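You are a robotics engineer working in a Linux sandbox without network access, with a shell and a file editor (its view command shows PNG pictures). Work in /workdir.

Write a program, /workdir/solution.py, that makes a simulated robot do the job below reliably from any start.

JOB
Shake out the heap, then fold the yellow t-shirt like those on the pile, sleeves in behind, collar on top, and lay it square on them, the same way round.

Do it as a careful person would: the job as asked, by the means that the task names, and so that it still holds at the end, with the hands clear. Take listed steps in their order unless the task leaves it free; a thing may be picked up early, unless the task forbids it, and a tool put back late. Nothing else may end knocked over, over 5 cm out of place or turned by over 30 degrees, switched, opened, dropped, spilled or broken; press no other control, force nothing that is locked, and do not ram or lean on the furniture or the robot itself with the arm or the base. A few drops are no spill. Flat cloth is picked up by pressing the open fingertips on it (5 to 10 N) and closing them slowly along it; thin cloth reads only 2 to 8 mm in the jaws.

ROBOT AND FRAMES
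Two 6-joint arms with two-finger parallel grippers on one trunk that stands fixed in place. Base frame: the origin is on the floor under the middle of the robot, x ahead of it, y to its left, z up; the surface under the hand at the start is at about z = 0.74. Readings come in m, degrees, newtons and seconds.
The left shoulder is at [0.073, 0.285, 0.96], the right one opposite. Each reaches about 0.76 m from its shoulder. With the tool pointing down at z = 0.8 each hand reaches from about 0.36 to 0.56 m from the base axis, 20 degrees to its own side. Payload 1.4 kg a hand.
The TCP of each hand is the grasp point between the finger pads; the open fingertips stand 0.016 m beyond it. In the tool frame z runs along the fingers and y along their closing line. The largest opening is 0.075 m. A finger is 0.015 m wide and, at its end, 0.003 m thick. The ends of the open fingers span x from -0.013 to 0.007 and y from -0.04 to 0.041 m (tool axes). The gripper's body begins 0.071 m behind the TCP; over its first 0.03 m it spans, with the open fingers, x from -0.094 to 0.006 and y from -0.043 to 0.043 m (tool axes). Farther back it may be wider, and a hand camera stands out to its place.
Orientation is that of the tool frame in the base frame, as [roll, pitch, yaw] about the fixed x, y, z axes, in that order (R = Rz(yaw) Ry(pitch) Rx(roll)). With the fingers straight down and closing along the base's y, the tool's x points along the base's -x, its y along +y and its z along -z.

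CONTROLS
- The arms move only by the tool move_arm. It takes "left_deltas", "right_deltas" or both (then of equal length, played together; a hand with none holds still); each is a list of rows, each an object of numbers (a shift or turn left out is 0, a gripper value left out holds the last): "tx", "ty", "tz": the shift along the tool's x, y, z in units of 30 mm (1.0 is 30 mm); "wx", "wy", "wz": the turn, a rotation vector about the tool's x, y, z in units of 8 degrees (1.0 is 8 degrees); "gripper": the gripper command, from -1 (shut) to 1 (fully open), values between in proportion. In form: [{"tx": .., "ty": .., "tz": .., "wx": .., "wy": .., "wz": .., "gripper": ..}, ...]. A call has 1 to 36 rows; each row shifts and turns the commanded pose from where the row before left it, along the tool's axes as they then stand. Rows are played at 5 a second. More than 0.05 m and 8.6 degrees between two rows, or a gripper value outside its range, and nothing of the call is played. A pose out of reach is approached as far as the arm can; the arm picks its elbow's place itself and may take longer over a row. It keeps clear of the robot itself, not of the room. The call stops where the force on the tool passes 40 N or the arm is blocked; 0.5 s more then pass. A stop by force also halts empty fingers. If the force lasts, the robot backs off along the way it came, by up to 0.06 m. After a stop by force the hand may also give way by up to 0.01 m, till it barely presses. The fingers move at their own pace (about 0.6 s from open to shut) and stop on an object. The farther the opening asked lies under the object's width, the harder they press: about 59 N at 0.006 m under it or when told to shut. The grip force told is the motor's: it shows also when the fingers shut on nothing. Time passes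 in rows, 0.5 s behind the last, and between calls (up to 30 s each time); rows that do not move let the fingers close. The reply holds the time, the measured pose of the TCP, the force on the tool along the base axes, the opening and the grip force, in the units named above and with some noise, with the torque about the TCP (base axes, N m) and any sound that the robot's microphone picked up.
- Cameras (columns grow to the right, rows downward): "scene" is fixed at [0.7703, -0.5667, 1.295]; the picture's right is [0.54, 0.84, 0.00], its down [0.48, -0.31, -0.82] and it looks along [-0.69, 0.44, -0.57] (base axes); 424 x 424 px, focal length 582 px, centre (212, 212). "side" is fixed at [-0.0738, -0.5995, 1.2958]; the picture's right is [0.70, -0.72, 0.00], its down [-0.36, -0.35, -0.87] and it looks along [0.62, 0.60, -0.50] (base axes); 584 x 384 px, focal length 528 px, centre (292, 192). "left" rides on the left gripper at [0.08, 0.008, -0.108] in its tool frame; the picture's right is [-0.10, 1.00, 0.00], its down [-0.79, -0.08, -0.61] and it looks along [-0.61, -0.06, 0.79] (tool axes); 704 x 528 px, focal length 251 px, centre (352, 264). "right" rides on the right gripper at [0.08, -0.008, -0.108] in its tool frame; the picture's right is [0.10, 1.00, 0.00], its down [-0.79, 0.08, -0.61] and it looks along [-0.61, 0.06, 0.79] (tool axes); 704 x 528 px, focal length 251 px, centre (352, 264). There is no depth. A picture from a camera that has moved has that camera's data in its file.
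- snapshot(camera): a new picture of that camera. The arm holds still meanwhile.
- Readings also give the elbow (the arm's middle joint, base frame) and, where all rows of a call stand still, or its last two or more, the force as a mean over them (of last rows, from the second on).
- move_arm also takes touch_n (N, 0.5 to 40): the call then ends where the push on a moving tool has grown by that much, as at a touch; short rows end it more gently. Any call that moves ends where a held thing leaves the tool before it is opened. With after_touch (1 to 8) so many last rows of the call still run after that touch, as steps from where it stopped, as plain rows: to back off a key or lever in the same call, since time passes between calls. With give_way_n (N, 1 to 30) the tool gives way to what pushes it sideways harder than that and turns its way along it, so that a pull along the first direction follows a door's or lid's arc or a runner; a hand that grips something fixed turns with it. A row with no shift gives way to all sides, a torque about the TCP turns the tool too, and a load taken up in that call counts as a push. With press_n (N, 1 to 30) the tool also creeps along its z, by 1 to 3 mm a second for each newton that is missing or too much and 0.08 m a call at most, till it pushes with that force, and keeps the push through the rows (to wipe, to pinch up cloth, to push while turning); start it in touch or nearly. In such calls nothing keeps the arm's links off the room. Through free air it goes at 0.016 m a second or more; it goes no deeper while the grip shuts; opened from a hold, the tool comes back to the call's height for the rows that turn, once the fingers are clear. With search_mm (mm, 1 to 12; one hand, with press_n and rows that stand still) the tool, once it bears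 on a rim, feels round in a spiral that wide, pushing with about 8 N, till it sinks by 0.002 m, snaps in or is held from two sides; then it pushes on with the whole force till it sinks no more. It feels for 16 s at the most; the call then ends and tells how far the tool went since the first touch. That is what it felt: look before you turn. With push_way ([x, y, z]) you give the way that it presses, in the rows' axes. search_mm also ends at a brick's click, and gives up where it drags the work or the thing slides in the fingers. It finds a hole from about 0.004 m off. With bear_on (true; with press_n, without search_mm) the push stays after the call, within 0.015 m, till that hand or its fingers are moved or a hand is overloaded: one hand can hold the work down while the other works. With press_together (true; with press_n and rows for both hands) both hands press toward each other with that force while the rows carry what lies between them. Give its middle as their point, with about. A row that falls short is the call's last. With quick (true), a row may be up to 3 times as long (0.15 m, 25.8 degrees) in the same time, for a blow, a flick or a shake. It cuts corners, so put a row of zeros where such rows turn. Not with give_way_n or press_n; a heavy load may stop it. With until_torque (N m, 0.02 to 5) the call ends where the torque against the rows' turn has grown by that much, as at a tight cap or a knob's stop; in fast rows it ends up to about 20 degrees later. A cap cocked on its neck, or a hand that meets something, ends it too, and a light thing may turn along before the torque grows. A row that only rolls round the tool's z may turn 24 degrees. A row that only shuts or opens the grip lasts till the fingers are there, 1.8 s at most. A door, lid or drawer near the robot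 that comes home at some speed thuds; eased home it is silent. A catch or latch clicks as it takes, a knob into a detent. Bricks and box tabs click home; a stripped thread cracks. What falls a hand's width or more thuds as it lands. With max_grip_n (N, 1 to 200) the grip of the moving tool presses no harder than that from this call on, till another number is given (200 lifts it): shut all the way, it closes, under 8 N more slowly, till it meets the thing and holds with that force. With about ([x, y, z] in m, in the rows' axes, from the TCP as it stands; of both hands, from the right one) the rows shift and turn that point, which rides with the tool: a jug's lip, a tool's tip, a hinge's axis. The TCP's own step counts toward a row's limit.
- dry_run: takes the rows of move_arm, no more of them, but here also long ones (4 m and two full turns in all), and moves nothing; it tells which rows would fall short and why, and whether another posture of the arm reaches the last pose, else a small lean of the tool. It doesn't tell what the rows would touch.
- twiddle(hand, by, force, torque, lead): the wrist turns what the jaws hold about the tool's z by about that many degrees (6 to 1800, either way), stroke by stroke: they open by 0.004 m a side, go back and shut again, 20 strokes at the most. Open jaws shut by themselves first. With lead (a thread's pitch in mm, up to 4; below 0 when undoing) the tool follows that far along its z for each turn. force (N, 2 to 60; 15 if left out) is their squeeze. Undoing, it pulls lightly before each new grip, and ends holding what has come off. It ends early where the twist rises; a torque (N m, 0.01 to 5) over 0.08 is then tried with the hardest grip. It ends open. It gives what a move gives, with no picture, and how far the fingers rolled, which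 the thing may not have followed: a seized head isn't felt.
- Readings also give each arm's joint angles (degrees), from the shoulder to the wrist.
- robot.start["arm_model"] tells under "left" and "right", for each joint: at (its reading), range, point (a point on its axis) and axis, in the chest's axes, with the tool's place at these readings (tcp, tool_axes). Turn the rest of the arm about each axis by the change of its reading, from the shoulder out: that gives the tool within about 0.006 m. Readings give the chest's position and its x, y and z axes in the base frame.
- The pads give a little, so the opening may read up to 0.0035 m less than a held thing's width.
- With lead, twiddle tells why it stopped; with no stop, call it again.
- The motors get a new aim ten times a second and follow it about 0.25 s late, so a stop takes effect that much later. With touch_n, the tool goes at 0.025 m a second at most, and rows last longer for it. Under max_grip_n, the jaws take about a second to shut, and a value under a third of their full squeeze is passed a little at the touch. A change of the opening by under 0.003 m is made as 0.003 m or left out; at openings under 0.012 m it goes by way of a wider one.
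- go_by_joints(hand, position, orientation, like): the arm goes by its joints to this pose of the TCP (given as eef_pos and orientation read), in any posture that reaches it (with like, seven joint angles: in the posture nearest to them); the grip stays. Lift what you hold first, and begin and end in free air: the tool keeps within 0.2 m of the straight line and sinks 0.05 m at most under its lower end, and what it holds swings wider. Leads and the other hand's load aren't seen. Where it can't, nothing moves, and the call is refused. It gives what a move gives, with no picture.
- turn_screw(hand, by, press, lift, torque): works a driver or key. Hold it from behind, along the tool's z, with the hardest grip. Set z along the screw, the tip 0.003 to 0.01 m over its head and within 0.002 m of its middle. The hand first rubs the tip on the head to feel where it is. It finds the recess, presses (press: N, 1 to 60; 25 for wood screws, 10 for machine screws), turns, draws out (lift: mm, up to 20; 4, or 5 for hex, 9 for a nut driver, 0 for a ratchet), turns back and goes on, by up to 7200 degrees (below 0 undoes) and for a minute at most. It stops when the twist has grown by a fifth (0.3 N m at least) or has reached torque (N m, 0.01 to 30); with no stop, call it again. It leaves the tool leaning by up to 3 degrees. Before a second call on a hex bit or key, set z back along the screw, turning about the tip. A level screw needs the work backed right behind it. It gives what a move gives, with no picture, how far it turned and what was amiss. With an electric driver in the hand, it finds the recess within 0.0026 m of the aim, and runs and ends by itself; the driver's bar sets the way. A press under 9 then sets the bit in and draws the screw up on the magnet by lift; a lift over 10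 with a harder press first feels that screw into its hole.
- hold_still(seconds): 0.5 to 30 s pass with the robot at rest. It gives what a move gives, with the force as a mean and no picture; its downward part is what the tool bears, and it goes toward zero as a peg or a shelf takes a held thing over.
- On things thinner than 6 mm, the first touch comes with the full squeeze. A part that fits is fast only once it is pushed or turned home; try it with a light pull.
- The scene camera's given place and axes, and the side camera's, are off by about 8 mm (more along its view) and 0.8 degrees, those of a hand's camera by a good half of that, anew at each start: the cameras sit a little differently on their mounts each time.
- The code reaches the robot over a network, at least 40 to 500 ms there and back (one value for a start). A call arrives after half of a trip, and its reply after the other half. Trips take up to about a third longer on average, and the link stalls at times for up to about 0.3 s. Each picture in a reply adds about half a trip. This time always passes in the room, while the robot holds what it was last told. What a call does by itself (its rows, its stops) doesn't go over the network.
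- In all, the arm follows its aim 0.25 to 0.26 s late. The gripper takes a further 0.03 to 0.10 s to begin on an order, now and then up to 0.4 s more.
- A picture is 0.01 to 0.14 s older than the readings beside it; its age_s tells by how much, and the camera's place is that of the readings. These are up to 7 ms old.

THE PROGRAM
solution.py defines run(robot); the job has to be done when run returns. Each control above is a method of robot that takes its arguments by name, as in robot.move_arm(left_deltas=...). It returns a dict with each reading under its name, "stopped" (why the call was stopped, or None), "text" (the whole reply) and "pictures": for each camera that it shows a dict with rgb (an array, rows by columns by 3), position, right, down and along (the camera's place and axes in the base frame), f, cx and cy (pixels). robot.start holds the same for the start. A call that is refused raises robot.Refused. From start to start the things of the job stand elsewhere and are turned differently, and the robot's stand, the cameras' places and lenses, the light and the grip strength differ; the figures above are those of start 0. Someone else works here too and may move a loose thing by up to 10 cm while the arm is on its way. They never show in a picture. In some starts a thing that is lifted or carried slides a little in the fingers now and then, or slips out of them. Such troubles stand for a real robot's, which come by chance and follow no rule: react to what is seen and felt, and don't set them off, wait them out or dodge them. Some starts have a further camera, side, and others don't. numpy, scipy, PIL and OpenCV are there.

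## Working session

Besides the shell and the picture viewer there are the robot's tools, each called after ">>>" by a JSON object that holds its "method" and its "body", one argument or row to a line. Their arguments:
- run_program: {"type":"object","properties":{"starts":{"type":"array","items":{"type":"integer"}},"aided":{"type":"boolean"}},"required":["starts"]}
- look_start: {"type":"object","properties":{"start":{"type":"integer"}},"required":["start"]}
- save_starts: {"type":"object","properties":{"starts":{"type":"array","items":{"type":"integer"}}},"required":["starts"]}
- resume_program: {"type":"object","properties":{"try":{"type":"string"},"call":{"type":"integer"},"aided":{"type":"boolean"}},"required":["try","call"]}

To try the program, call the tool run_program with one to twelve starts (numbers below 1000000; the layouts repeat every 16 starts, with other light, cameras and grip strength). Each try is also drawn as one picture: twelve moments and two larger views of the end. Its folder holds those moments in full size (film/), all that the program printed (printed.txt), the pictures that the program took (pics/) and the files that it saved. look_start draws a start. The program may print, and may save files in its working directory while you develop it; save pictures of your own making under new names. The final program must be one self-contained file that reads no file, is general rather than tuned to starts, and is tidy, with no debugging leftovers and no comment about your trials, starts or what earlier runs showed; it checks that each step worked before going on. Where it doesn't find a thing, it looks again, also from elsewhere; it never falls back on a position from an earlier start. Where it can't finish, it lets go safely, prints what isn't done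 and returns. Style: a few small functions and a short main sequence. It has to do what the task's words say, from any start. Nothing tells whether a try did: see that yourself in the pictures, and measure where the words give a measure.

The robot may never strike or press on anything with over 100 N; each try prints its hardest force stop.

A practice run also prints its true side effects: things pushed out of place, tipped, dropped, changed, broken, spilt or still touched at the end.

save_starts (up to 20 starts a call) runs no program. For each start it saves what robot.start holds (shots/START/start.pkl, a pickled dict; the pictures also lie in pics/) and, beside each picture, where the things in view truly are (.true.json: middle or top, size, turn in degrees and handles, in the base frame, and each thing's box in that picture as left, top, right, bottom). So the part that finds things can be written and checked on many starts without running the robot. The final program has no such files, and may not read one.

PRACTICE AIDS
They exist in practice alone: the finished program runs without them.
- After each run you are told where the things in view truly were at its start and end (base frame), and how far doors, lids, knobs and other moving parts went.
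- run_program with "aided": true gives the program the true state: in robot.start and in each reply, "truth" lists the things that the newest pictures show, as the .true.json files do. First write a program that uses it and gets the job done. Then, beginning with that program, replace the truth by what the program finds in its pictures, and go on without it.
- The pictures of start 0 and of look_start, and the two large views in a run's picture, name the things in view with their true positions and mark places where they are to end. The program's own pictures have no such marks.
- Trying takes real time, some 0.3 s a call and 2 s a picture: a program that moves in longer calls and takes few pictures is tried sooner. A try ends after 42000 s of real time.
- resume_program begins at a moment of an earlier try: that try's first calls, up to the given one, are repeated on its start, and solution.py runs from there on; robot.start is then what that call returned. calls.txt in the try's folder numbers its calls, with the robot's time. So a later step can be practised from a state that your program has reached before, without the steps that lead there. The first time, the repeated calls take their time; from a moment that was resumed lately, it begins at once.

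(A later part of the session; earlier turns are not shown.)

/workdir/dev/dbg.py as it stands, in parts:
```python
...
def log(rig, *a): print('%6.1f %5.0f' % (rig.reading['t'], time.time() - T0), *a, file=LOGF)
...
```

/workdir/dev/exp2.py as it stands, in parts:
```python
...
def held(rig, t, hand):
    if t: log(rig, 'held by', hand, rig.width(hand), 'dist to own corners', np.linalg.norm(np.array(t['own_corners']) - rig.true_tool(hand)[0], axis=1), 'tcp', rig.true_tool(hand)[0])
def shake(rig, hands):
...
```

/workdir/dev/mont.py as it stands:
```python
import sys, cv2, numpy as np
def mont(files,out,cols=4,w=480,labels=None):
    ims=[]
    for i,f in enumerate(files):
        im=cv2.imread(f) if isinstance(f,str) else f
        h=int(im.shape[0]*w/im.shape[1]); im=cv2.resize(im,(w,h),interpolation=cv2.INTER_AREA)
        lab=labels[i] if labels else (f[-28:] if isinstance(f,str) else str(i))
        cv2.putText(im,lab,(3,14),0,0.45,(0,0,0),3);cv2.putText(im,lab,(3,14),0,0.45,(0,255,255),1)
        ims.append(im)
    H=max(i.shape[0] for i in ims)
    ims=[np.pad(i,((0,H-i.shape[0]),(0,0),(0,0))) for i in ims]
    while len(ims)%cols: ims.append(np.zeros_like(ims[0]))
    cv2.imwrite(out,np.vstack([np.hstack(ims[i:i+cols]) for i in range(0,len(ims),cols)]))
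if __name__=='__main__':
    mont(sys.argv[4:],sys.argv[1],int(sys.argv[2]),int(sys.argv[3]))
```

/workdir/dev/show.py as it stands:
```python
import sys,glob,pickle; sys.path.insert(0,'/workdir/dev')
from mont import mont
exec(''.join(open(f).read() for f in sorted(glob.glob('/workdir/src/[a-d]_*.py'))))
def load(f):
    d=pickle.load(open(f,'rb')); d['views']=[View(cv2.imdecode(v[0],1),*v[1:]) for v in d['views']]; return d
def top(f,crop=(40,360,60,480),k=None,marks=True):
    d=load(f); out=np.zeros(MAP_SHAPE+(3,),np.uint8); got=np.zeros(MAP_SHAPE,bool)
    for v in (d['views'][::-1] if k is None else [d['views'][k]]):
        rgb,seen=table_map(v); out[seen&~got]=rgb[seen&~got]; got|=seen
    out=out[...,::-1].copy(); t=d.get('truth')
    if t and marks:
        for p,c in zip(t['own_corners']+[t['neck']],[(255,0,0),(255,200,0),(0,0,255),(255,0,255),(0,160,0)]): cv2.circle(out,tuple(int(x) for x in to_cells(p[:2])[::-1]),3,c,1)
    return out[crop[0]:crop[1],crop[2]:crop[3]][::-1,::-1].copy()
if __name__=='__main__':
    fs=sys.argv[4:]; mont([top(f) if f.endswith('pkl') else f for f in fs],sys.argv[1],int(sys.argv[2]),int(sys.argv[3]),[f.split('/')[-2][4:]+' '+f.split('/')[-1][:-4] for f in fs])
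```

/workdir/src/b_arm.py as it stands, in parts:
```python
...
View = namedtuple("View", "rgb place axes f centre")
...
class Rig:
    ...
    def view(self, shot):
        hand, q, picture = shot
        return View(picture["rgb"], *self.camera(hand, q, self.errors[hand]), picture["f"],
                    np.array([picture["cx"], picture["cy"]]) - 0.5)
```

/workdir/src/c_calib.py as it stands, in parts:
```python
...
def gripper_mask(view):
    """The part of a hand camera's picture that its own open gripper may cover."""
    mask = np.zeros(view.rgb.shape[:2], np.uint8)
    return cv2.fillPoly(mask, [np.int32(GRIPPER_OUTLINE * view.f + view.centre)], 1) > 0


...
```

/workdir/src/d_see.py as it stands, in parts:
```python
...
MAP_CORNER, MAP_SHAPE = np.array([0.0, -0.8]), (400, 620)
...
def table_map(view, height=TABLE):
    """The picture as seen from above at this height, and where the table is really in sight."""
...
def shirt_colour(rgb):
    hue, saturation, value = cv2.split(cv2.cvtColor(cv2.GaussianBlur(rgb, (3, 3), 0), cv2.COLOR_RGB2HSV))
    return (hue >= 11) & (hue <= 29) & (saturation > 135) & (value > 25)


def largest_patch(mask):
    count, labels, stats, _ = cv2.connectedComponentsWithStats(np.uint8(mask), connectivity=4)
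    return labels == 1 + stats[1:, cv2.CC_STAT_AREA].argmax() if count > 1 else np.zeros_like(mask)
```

View /workdir/dev/m1.png

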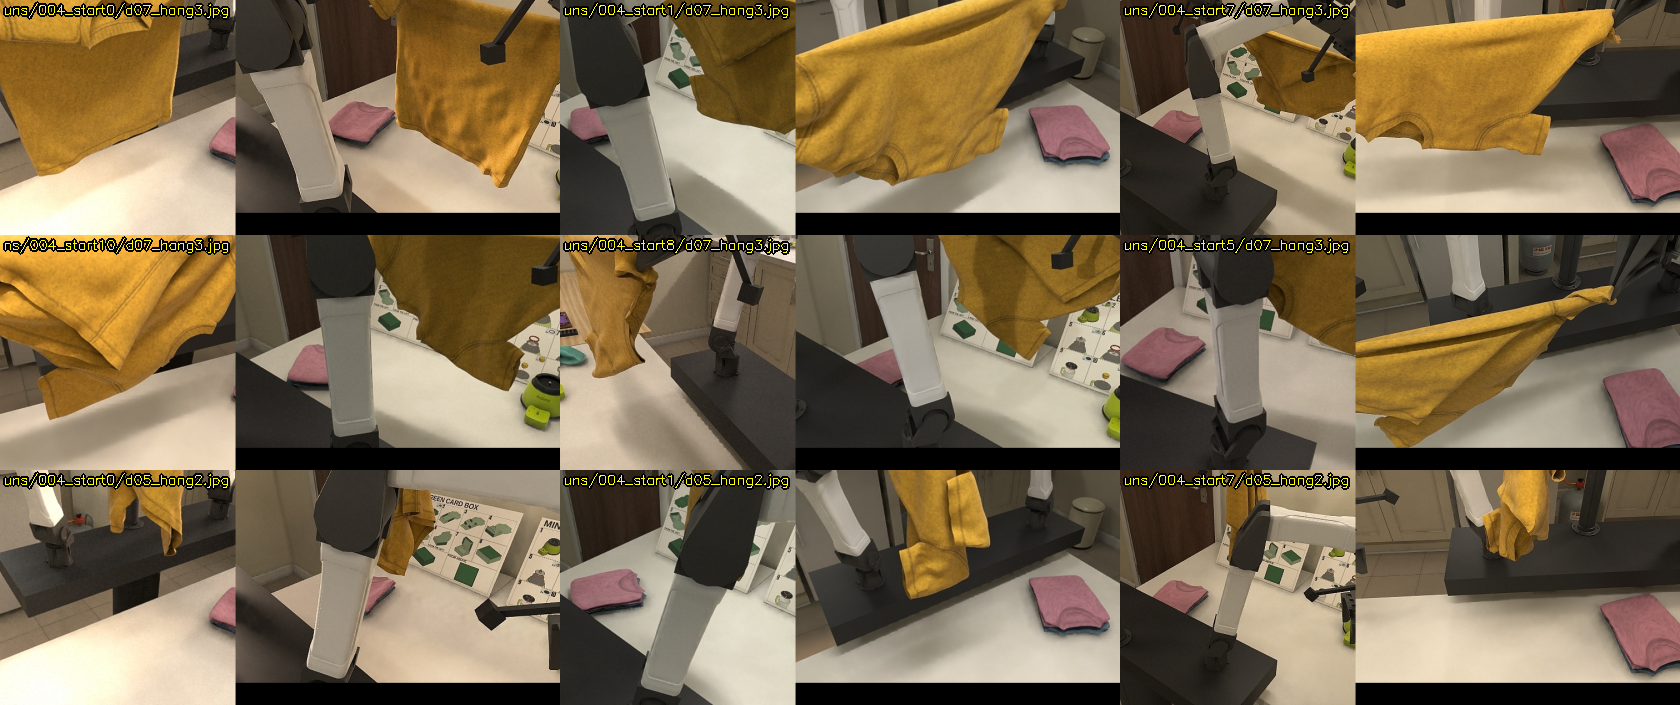

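```bash
cd /workdir
cat > /tmp/p.py <<'E'
import sys; sys.path.insert(0,'/workdir/dev')
from show import *
ims=[]
def bare(rgb,seen):
    f=np.log(cv2.GaussianBlur(np.float32(rgb),(0,0),1.2)+8)
    edge=cv2.morphologyEx(f,cv2.MORPH_GRADIENT,np.ones((5,5))).max(2)
    shirt=shirt_colour(rgb)
    sat=f.max(2)-f.min(2)
    plain=seen&(edge<0.12)&(sat<0.4)&(rgb.max(2)>90)
    plain=cv2.morphologyEx(np.uint8(plain),cv2.MORPH_OPEN,cv2.getStructuringElement(cv2.MORPH_ELLIPSE,(21,21)))>0
    return largest_patch(plain|(cv2.dilate(np.uint8(largest_patch(shirt&seen)),np.ones((15,15)))>0))
for s in (0,1,2,3,4,5,6,7,8,10,11,14):
    vs=load(f'runs/004_start{s}/d02_heap.pkl')['views']+load(f'runs/004_start{s}/d01_pile.pkl')['views']
    free=np.zeros(MAP_SHAPE,bool)
    for v in vs: free|=bare(*table_map(v))
    im=top(f'runs/004_start{s}/d02_heap.pkl',(0,400,0,620),marks=False)
    cv2.drawContours(im,cv2.findContours(np.uint8(free[::-1,::-1]),cv2.RETR_LIST,1)[0],-1,(0,0,255),2)
    ims.append(im)
mont(ims,'dev/m1.png',4,420)
E
python3 /tmp/p.py
```

```text
(no output)
```

View /workdir/dev/m1.png

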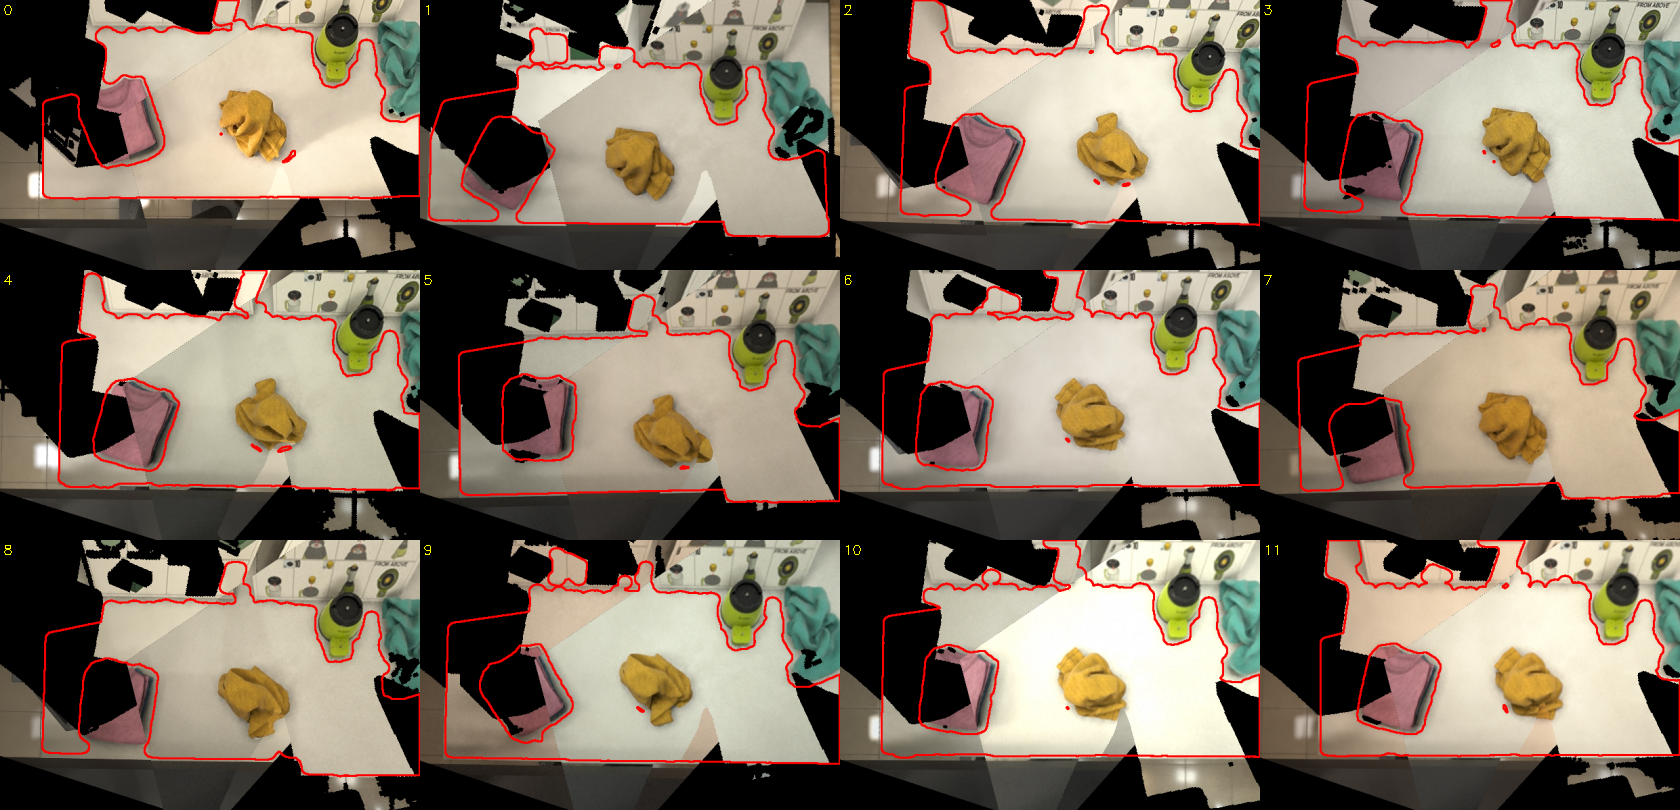

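```bash
cd /workdir; mkdir -p old; cp src/*.py old/; cat > src/a_head.py <<'E'
"""Shake out a crumpled t-shirt, fold it and lay it on the pile of folded ones."""
import itertools
from collections import namedtuple

import cv2
import numpy as np
from scipy.ndimage import distance_transform_edt, map_coordinates
from scipy.optimize import least_squares
from scipy.spatial import cKDTree
from scipy.spatial.transform import Rotation

cv2.setNumThreads(1)

HANDS = ("left", "right")
TABLE = 0.74
E
cat > src/d_see.py <<'E'


# ---------------------------------------------------------------- seeing
# Places on the table are complex numbers x + iy. Pictures are redrawn as maps of the table top,
# whose rows run along x and whose columns run along y.

CELL, MAP_CORNER, MAP_SHAPE = 0.002, -0.8j, (400, 620)
MAP = MAP_CORNER + CELL * (np.arange(MAP_SHAPE[0])[:, None] + 1j * np.arange(MAP_SHAPE[1]))


def towards(degrees):
    return np.exp(1j * np.radians(degrees))


def read_map(values, places):
    cells = (np.asarray(places) - MAP_CORNER) / CELL
    return map_coordinates(values, [cells.real, cells.imag], np.float32, order=1, mode="nearest")


def disc(diameter):
    return cv2.getStructuringElement(cv2.MORPH_ELLIPSE, (2 * round(diameter / CELL / 2) + 1,) * 2)


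def largest_patch(mask):
    count, labels, stats, _ = cv2.connectedComponentsWithStats(np.uint8(mask), connectivity=4)
    return labels == 1 + stats[1:, cv2.CC_STAT_AREA].argmax() if count > 1 else np.zeros(mask.shape, bool)


def yellow(rgb):
    hue, saturation, value = cv2.split(cv2.cvtColor(cv2.GaussianBlur(rgb, (3, 3), 0), cv2.COLOR_RGB2HSV))
    return (hue >= 11) & (hue <= 29) & (saturation > 135) & (value > 25)


def pink(rgb):
    red, green, blue = cv2.split(np.log(cv2.GaussianBlur(np.float32(rgb), (3, 3), 0) + 8))
    return (red - green > 0.2) & (red + blue - 2 * green > 0.3) & (red > 4)


def table_map(view, height=TABLE + 0.003):
    """The picture as seen from above at this height, and where the table is really in sight."""
    seen = np.float32((np.dstack([MAP.real, MAP.imag, np.full(MAP_SHAPE, height)]) - view.place) @ view.axes)
    pixels = np.float32(view.f * seen[..., :2] / np.maximum(seen[..., 2:], 1e-3) + view.centre)
    free = np.uint8(~gripper_mask(view) | (view.rgb.max(2) > 110) | yellow(view.rgb) | pink(view.rgb))
    free = cv2.erode(free, np.ones((5, 5)))
    return cv2.remap(view.rgb, pixels, None, cv2.INTER_LINEAR), cv2.remap(free, pixels, None, cv2.INTER_NEAREST) > 0


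def mosaic(maps):
    """One map out of several, each filling the gaps of those before it."""
    whole = np.zeros(MAP_SHAPE + (3,), np.uint8)
    for rgb, seen in maps[::-1]:
        whole[seen] = rgb[seen]
    return whole


def bare_table(rgb, seen):
    """The plain, pale ground round the shirt, with the shirt's own place."""
    light = np.log(cv2.GaussianBlur(np.float32(rgb), (0, 0), 1.2) + 8)
    even = cv2.morphologyEx(light, cv2.MORPH_GRADIENT, np.ones((5, 5))).max(2) < 0.12
    plain = cv2.morphologyEx(np.uint8(seen & even & (np.ptp(light, axis=2) < 0.4) & (rgb.max(2) > 90)),
                             cv2.MORPH_OPEN, disc(0.05))
    return largest_patch(plain | cv2.dilate(np.uint8(largest_patch(yellow(rgb) & seen)), disc(0.05)))


def trace(corners, step=0.004):
    """Evenly spaced points along a line that runs anticlockwise, over their outward normals."""
    length = np.r_[0, np.cumsum(abs(np.diff(corners)))]
    along = np.arange(step / 2, length[-1], step)
    ahead = np.interp(along + step, length, corners) - np.interp(along - step, length, corners)
    return np.array([np.interp(along, length, corners), -1j * ahead / np.maximum(abs(ahead), 1e-9)])


def outline(mask):
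    contours = cv2.findContours(np.uint8(mask), cv2.RETR_EXTERNAL, cv2.CHAIN_APPROX_NONE)[0]
    columns, rows = max(contours, key=len)[:, 0].T
    corners = np.convolve(np.pad(MAP[rows, columns], (2, 3), "wrap"), np.ones(5) / 5, "valid")
    points, normals = trace(corners, 0.003)
    return np.array([points + normals * CELL / 2, normals])


class Fit(namedtuple("Fit", "origin way share")):
    """Where a pattern lies and points, and what share of it was found there."""

    def at(self, points):
        return self.origin + self.way * points


def match(edge, pattern):
    """Lay a pattern, or a part of one, on an outline so that as much of it as possible coincides."""
    def spread(points, normals):
        return np.c_[points.real, points.imag, 0.012 * normals.real, 0.012 * normals.imag]

    def guess(way):
        i, j = np.nonzero((edge[1, ::2, None] * np.conj(way * pattern[1, ::2])).real > 0.92)
        votes = edge[0, ::2][i] - way * pattern[0, ::2][j]
        low = edge[0].mean() - 0.6 - 0.6j
        tally = np.histogram2d((votes - low).real, (votes - low).imag, 200, [[0, 1.2]] * 2)[0]
        tally = cv2.GaussianBlur(tally, (0, 0), 1.0)
        return Fit(low + 0.006 * (complex(*np.unravel_index(tally.argmax(), tally.shape)) + 0.5 + 0.5j), way, tally.max())

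    def refine(fit):
        for scale in np.geomspace(0.015, 0.005, 8):
            points = fit.at(pattern[0])
            distance, nearest = tree.query(spread(points, fit.way * pattern[1]))
            goals, normals = edge[:, nearest]
            weight, middle = 1 / (1 + (distance / scale) ** 2), points.mean()
            terms = (np.array([1 + 0 * points, 1j + 0 * points, 1j * (points - middle), goals - points]) * normals.conj()).real
            x, y, spin = np.linalg.lstsq((terms[:3] * weight).T, terms[3] * weight, rcond=0.003)[0]
            fit = Fit(middle + (fit.origin - middle) * np.exp(1j * spin) + x + 1j * y, fit.way * np.exp(1j * spin),
                      np.mean(1 / (1 + (distance / 0.01) ** 4)))
        return fit

    tree = cKDTree(spread(*edge))
    guesses = sorted(map(guess, towards(np.arange(0, 360, 6))), key=lambda fit: -fit.share)
    return max(map(refine, guesses[:10]), key=lambda fit: fit.share)


# ---------------------------------------------------------------- the shirt's pattern
# From between the collar's tips; real parts point away from the hem, imaginary parts to the left.

NECK, SHOULDER_END, SLEEVE_END = -0.017 + 0.066j, -0.046 + 0.137j, -0.109 + 0.246j
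CUFF_END, ARMPIT, HEM_END = -0.194 + 0.198j, -0.18 + 0.163j, -0.42 + 0.155j
COLLAR = [NECK.conjugate(), -0.052j, -0.009 - 0.03j, -0.011, -0.009 + 0.03j, 0.052j, NECK]
SLEEVE = [SHOULDER_END, SLEEVE_END, CUFF_END, ARMPIT]


def mirrored(corners):
    return list(np.conj(corners[::-1]))


def both_sides(side):
    return trace(mirrored(side) + COLLAR + side + [np.conj(side[-1])])


FLAT = both_sides(SLEEVE + [HEM_END])
LEFT_TOP = trace(COLLAR + SLEEVE)
RIGHT_TOP = trace(mirrored(SLEEVE) + COLLAR)
HEM = trace([HEM_END + 0.12 + 0.004j, HEM_END, HEM_END.conjugate(), HEM_END.conjugate() + 0.12 - 0.004j])
FOLDED = both_sides([-0.022 + 0.087j, -0.208 + 0.085j, -0.215 + 0.05j])
E
cat > dev/show.py <<'E'
import sys,glob,pickle,time; sys.path.insert(0,'/workdir/dev')
from mont import mont
exec(''.join(open(f).read() for f in sorted(glob.glob('/workdir/src/[a-d]_*.py'))))
np.set_printoptions(precision=3, suppress=True, linewidth=170)
def load(f):
    d=pickle.load(open(f,'rb')); d['views']=[View(cv2.imdecode(v[0],1),*v[1:]) for v in d['views']]; return d
def mos(f,z=TABLE+.003):
    d=load(f); vs=d['views'][::-1] if '/004_' in f else d['views']; return mosaic([table_map(v,z) for v in vs])
def px(p): c=(p-MAP_CORNER)/CELL; return int(round(c.imag)),int(round(c.real))
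def draw(im,pts,col,r=0):
    for p in np.atleast_1d(pts): cv2.circle(im,px(p),r,col,-1 if r<2 else 1)
def cut(im,crop=(40,370,60,520)): return im[crop[0]:crop[1],crop[2]:crop[3]][::-1,::-1].copy()
def top(f,crop=(40,370,60,520),marks=True):
    out=mos(f)[...,::-1].copy(); d=pickle.load(open(f,'rb')); t=d.get('truth')
    if t and marks:
        for p,c in zip(t['own_corners']+[t['neck']],[(255,0,0),(255,200,0),(0,0,255),(255,0,255),(0,160,0)]): draw(out,complex(*p[:2]),c,3)
    return cut(out,crop)
if __name__=='__main__':
    fs=sys.argv[4:]; mont([top(f) if f.endswith('pkl') else f for f in fs],sys.argv[1],int(sys.argv[2]),int(sys.argv[3]),[f.split('/')[-2][9:]+' '+f.split('/')[-1][:-4] for f in fs])
E
cat > /tmp/p.py <<'E'
import sys; sys.path.insert(0,'/workdir/dev')
from show import *
ims=[];labs=[]
for f in sorted(glob.glob('runs/004_start*/d08_diag.pkl'))+sorted(glob.glob('runs/004_start*/d10_flat.pkl'))[:4]:
    rgb=mos(f); e=outline(largest_patch(yellow(rgb))); t=time.time()
    fits=[match(e,p) for p in (LEFT_TOP,RIGHT_TOP,HEM,FLAT)]; t=time.time()-t
    im=rgb[...,::-1].copy()
    for fit,p,c in zip(fits,(LEFT_TOP,RIGHT_TOP,HEM),((255,0,0),(0,0,255),(0,128,0))):
        if fit.share>.7: draw(im,fit.at(p[0]),c,1)
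    ims.append(cut(im)); labs.append(f[14:17]+' '.join('%.2f'%x.share for x in fits))
print(t)
mont(ims,'dev/m1.png',4,420,labs)
for s in (0,1,2,3,4,5,6,7,8,10,11,14):
    rgb=mos(f'runs/004_start{s}/d01_pile.pkl',.775); m=largest_patch(pink(rgb)); fit=match(outline(m),FOLDED); print(s,m.sum()*CELL**2,np.round(fit.at(-.107),3),np.angle(fit.way,deg=1).round(1),fit.share.round(2))
E
python3 /tmp/p.py
```

```text
0.126845121383667
0 0.034636 (0.435+0.076j) 21.8 0.99
1 0.034075999999999995 (0.317+0.174j) -28.6 0.97
2 0.034232 (0.332+0.023j) -20.4 0.98
3 0.034532 (0.337+0.077j) -12.2 0.98
4 0.034055999999999996 (0.344+0.035j) -16.7 0.99
5 0.03404 (0.363+0.084j) -2.4 0.98
6 0.034272 (0.339+0.097j) -7.1 0.98
7 0.033304 (0.292+0.105j) 12.8 0.93
8 0.03372 (0.318+0.084j) -7.2 0.95
10 0.03456 (0.351+0.12j) 31.9 0.97
11 0.033364 (0.356+0.087j) -9.3 0.97
14 0.034499999999999996 (0.356+0.025j) -14.1 0.98
```

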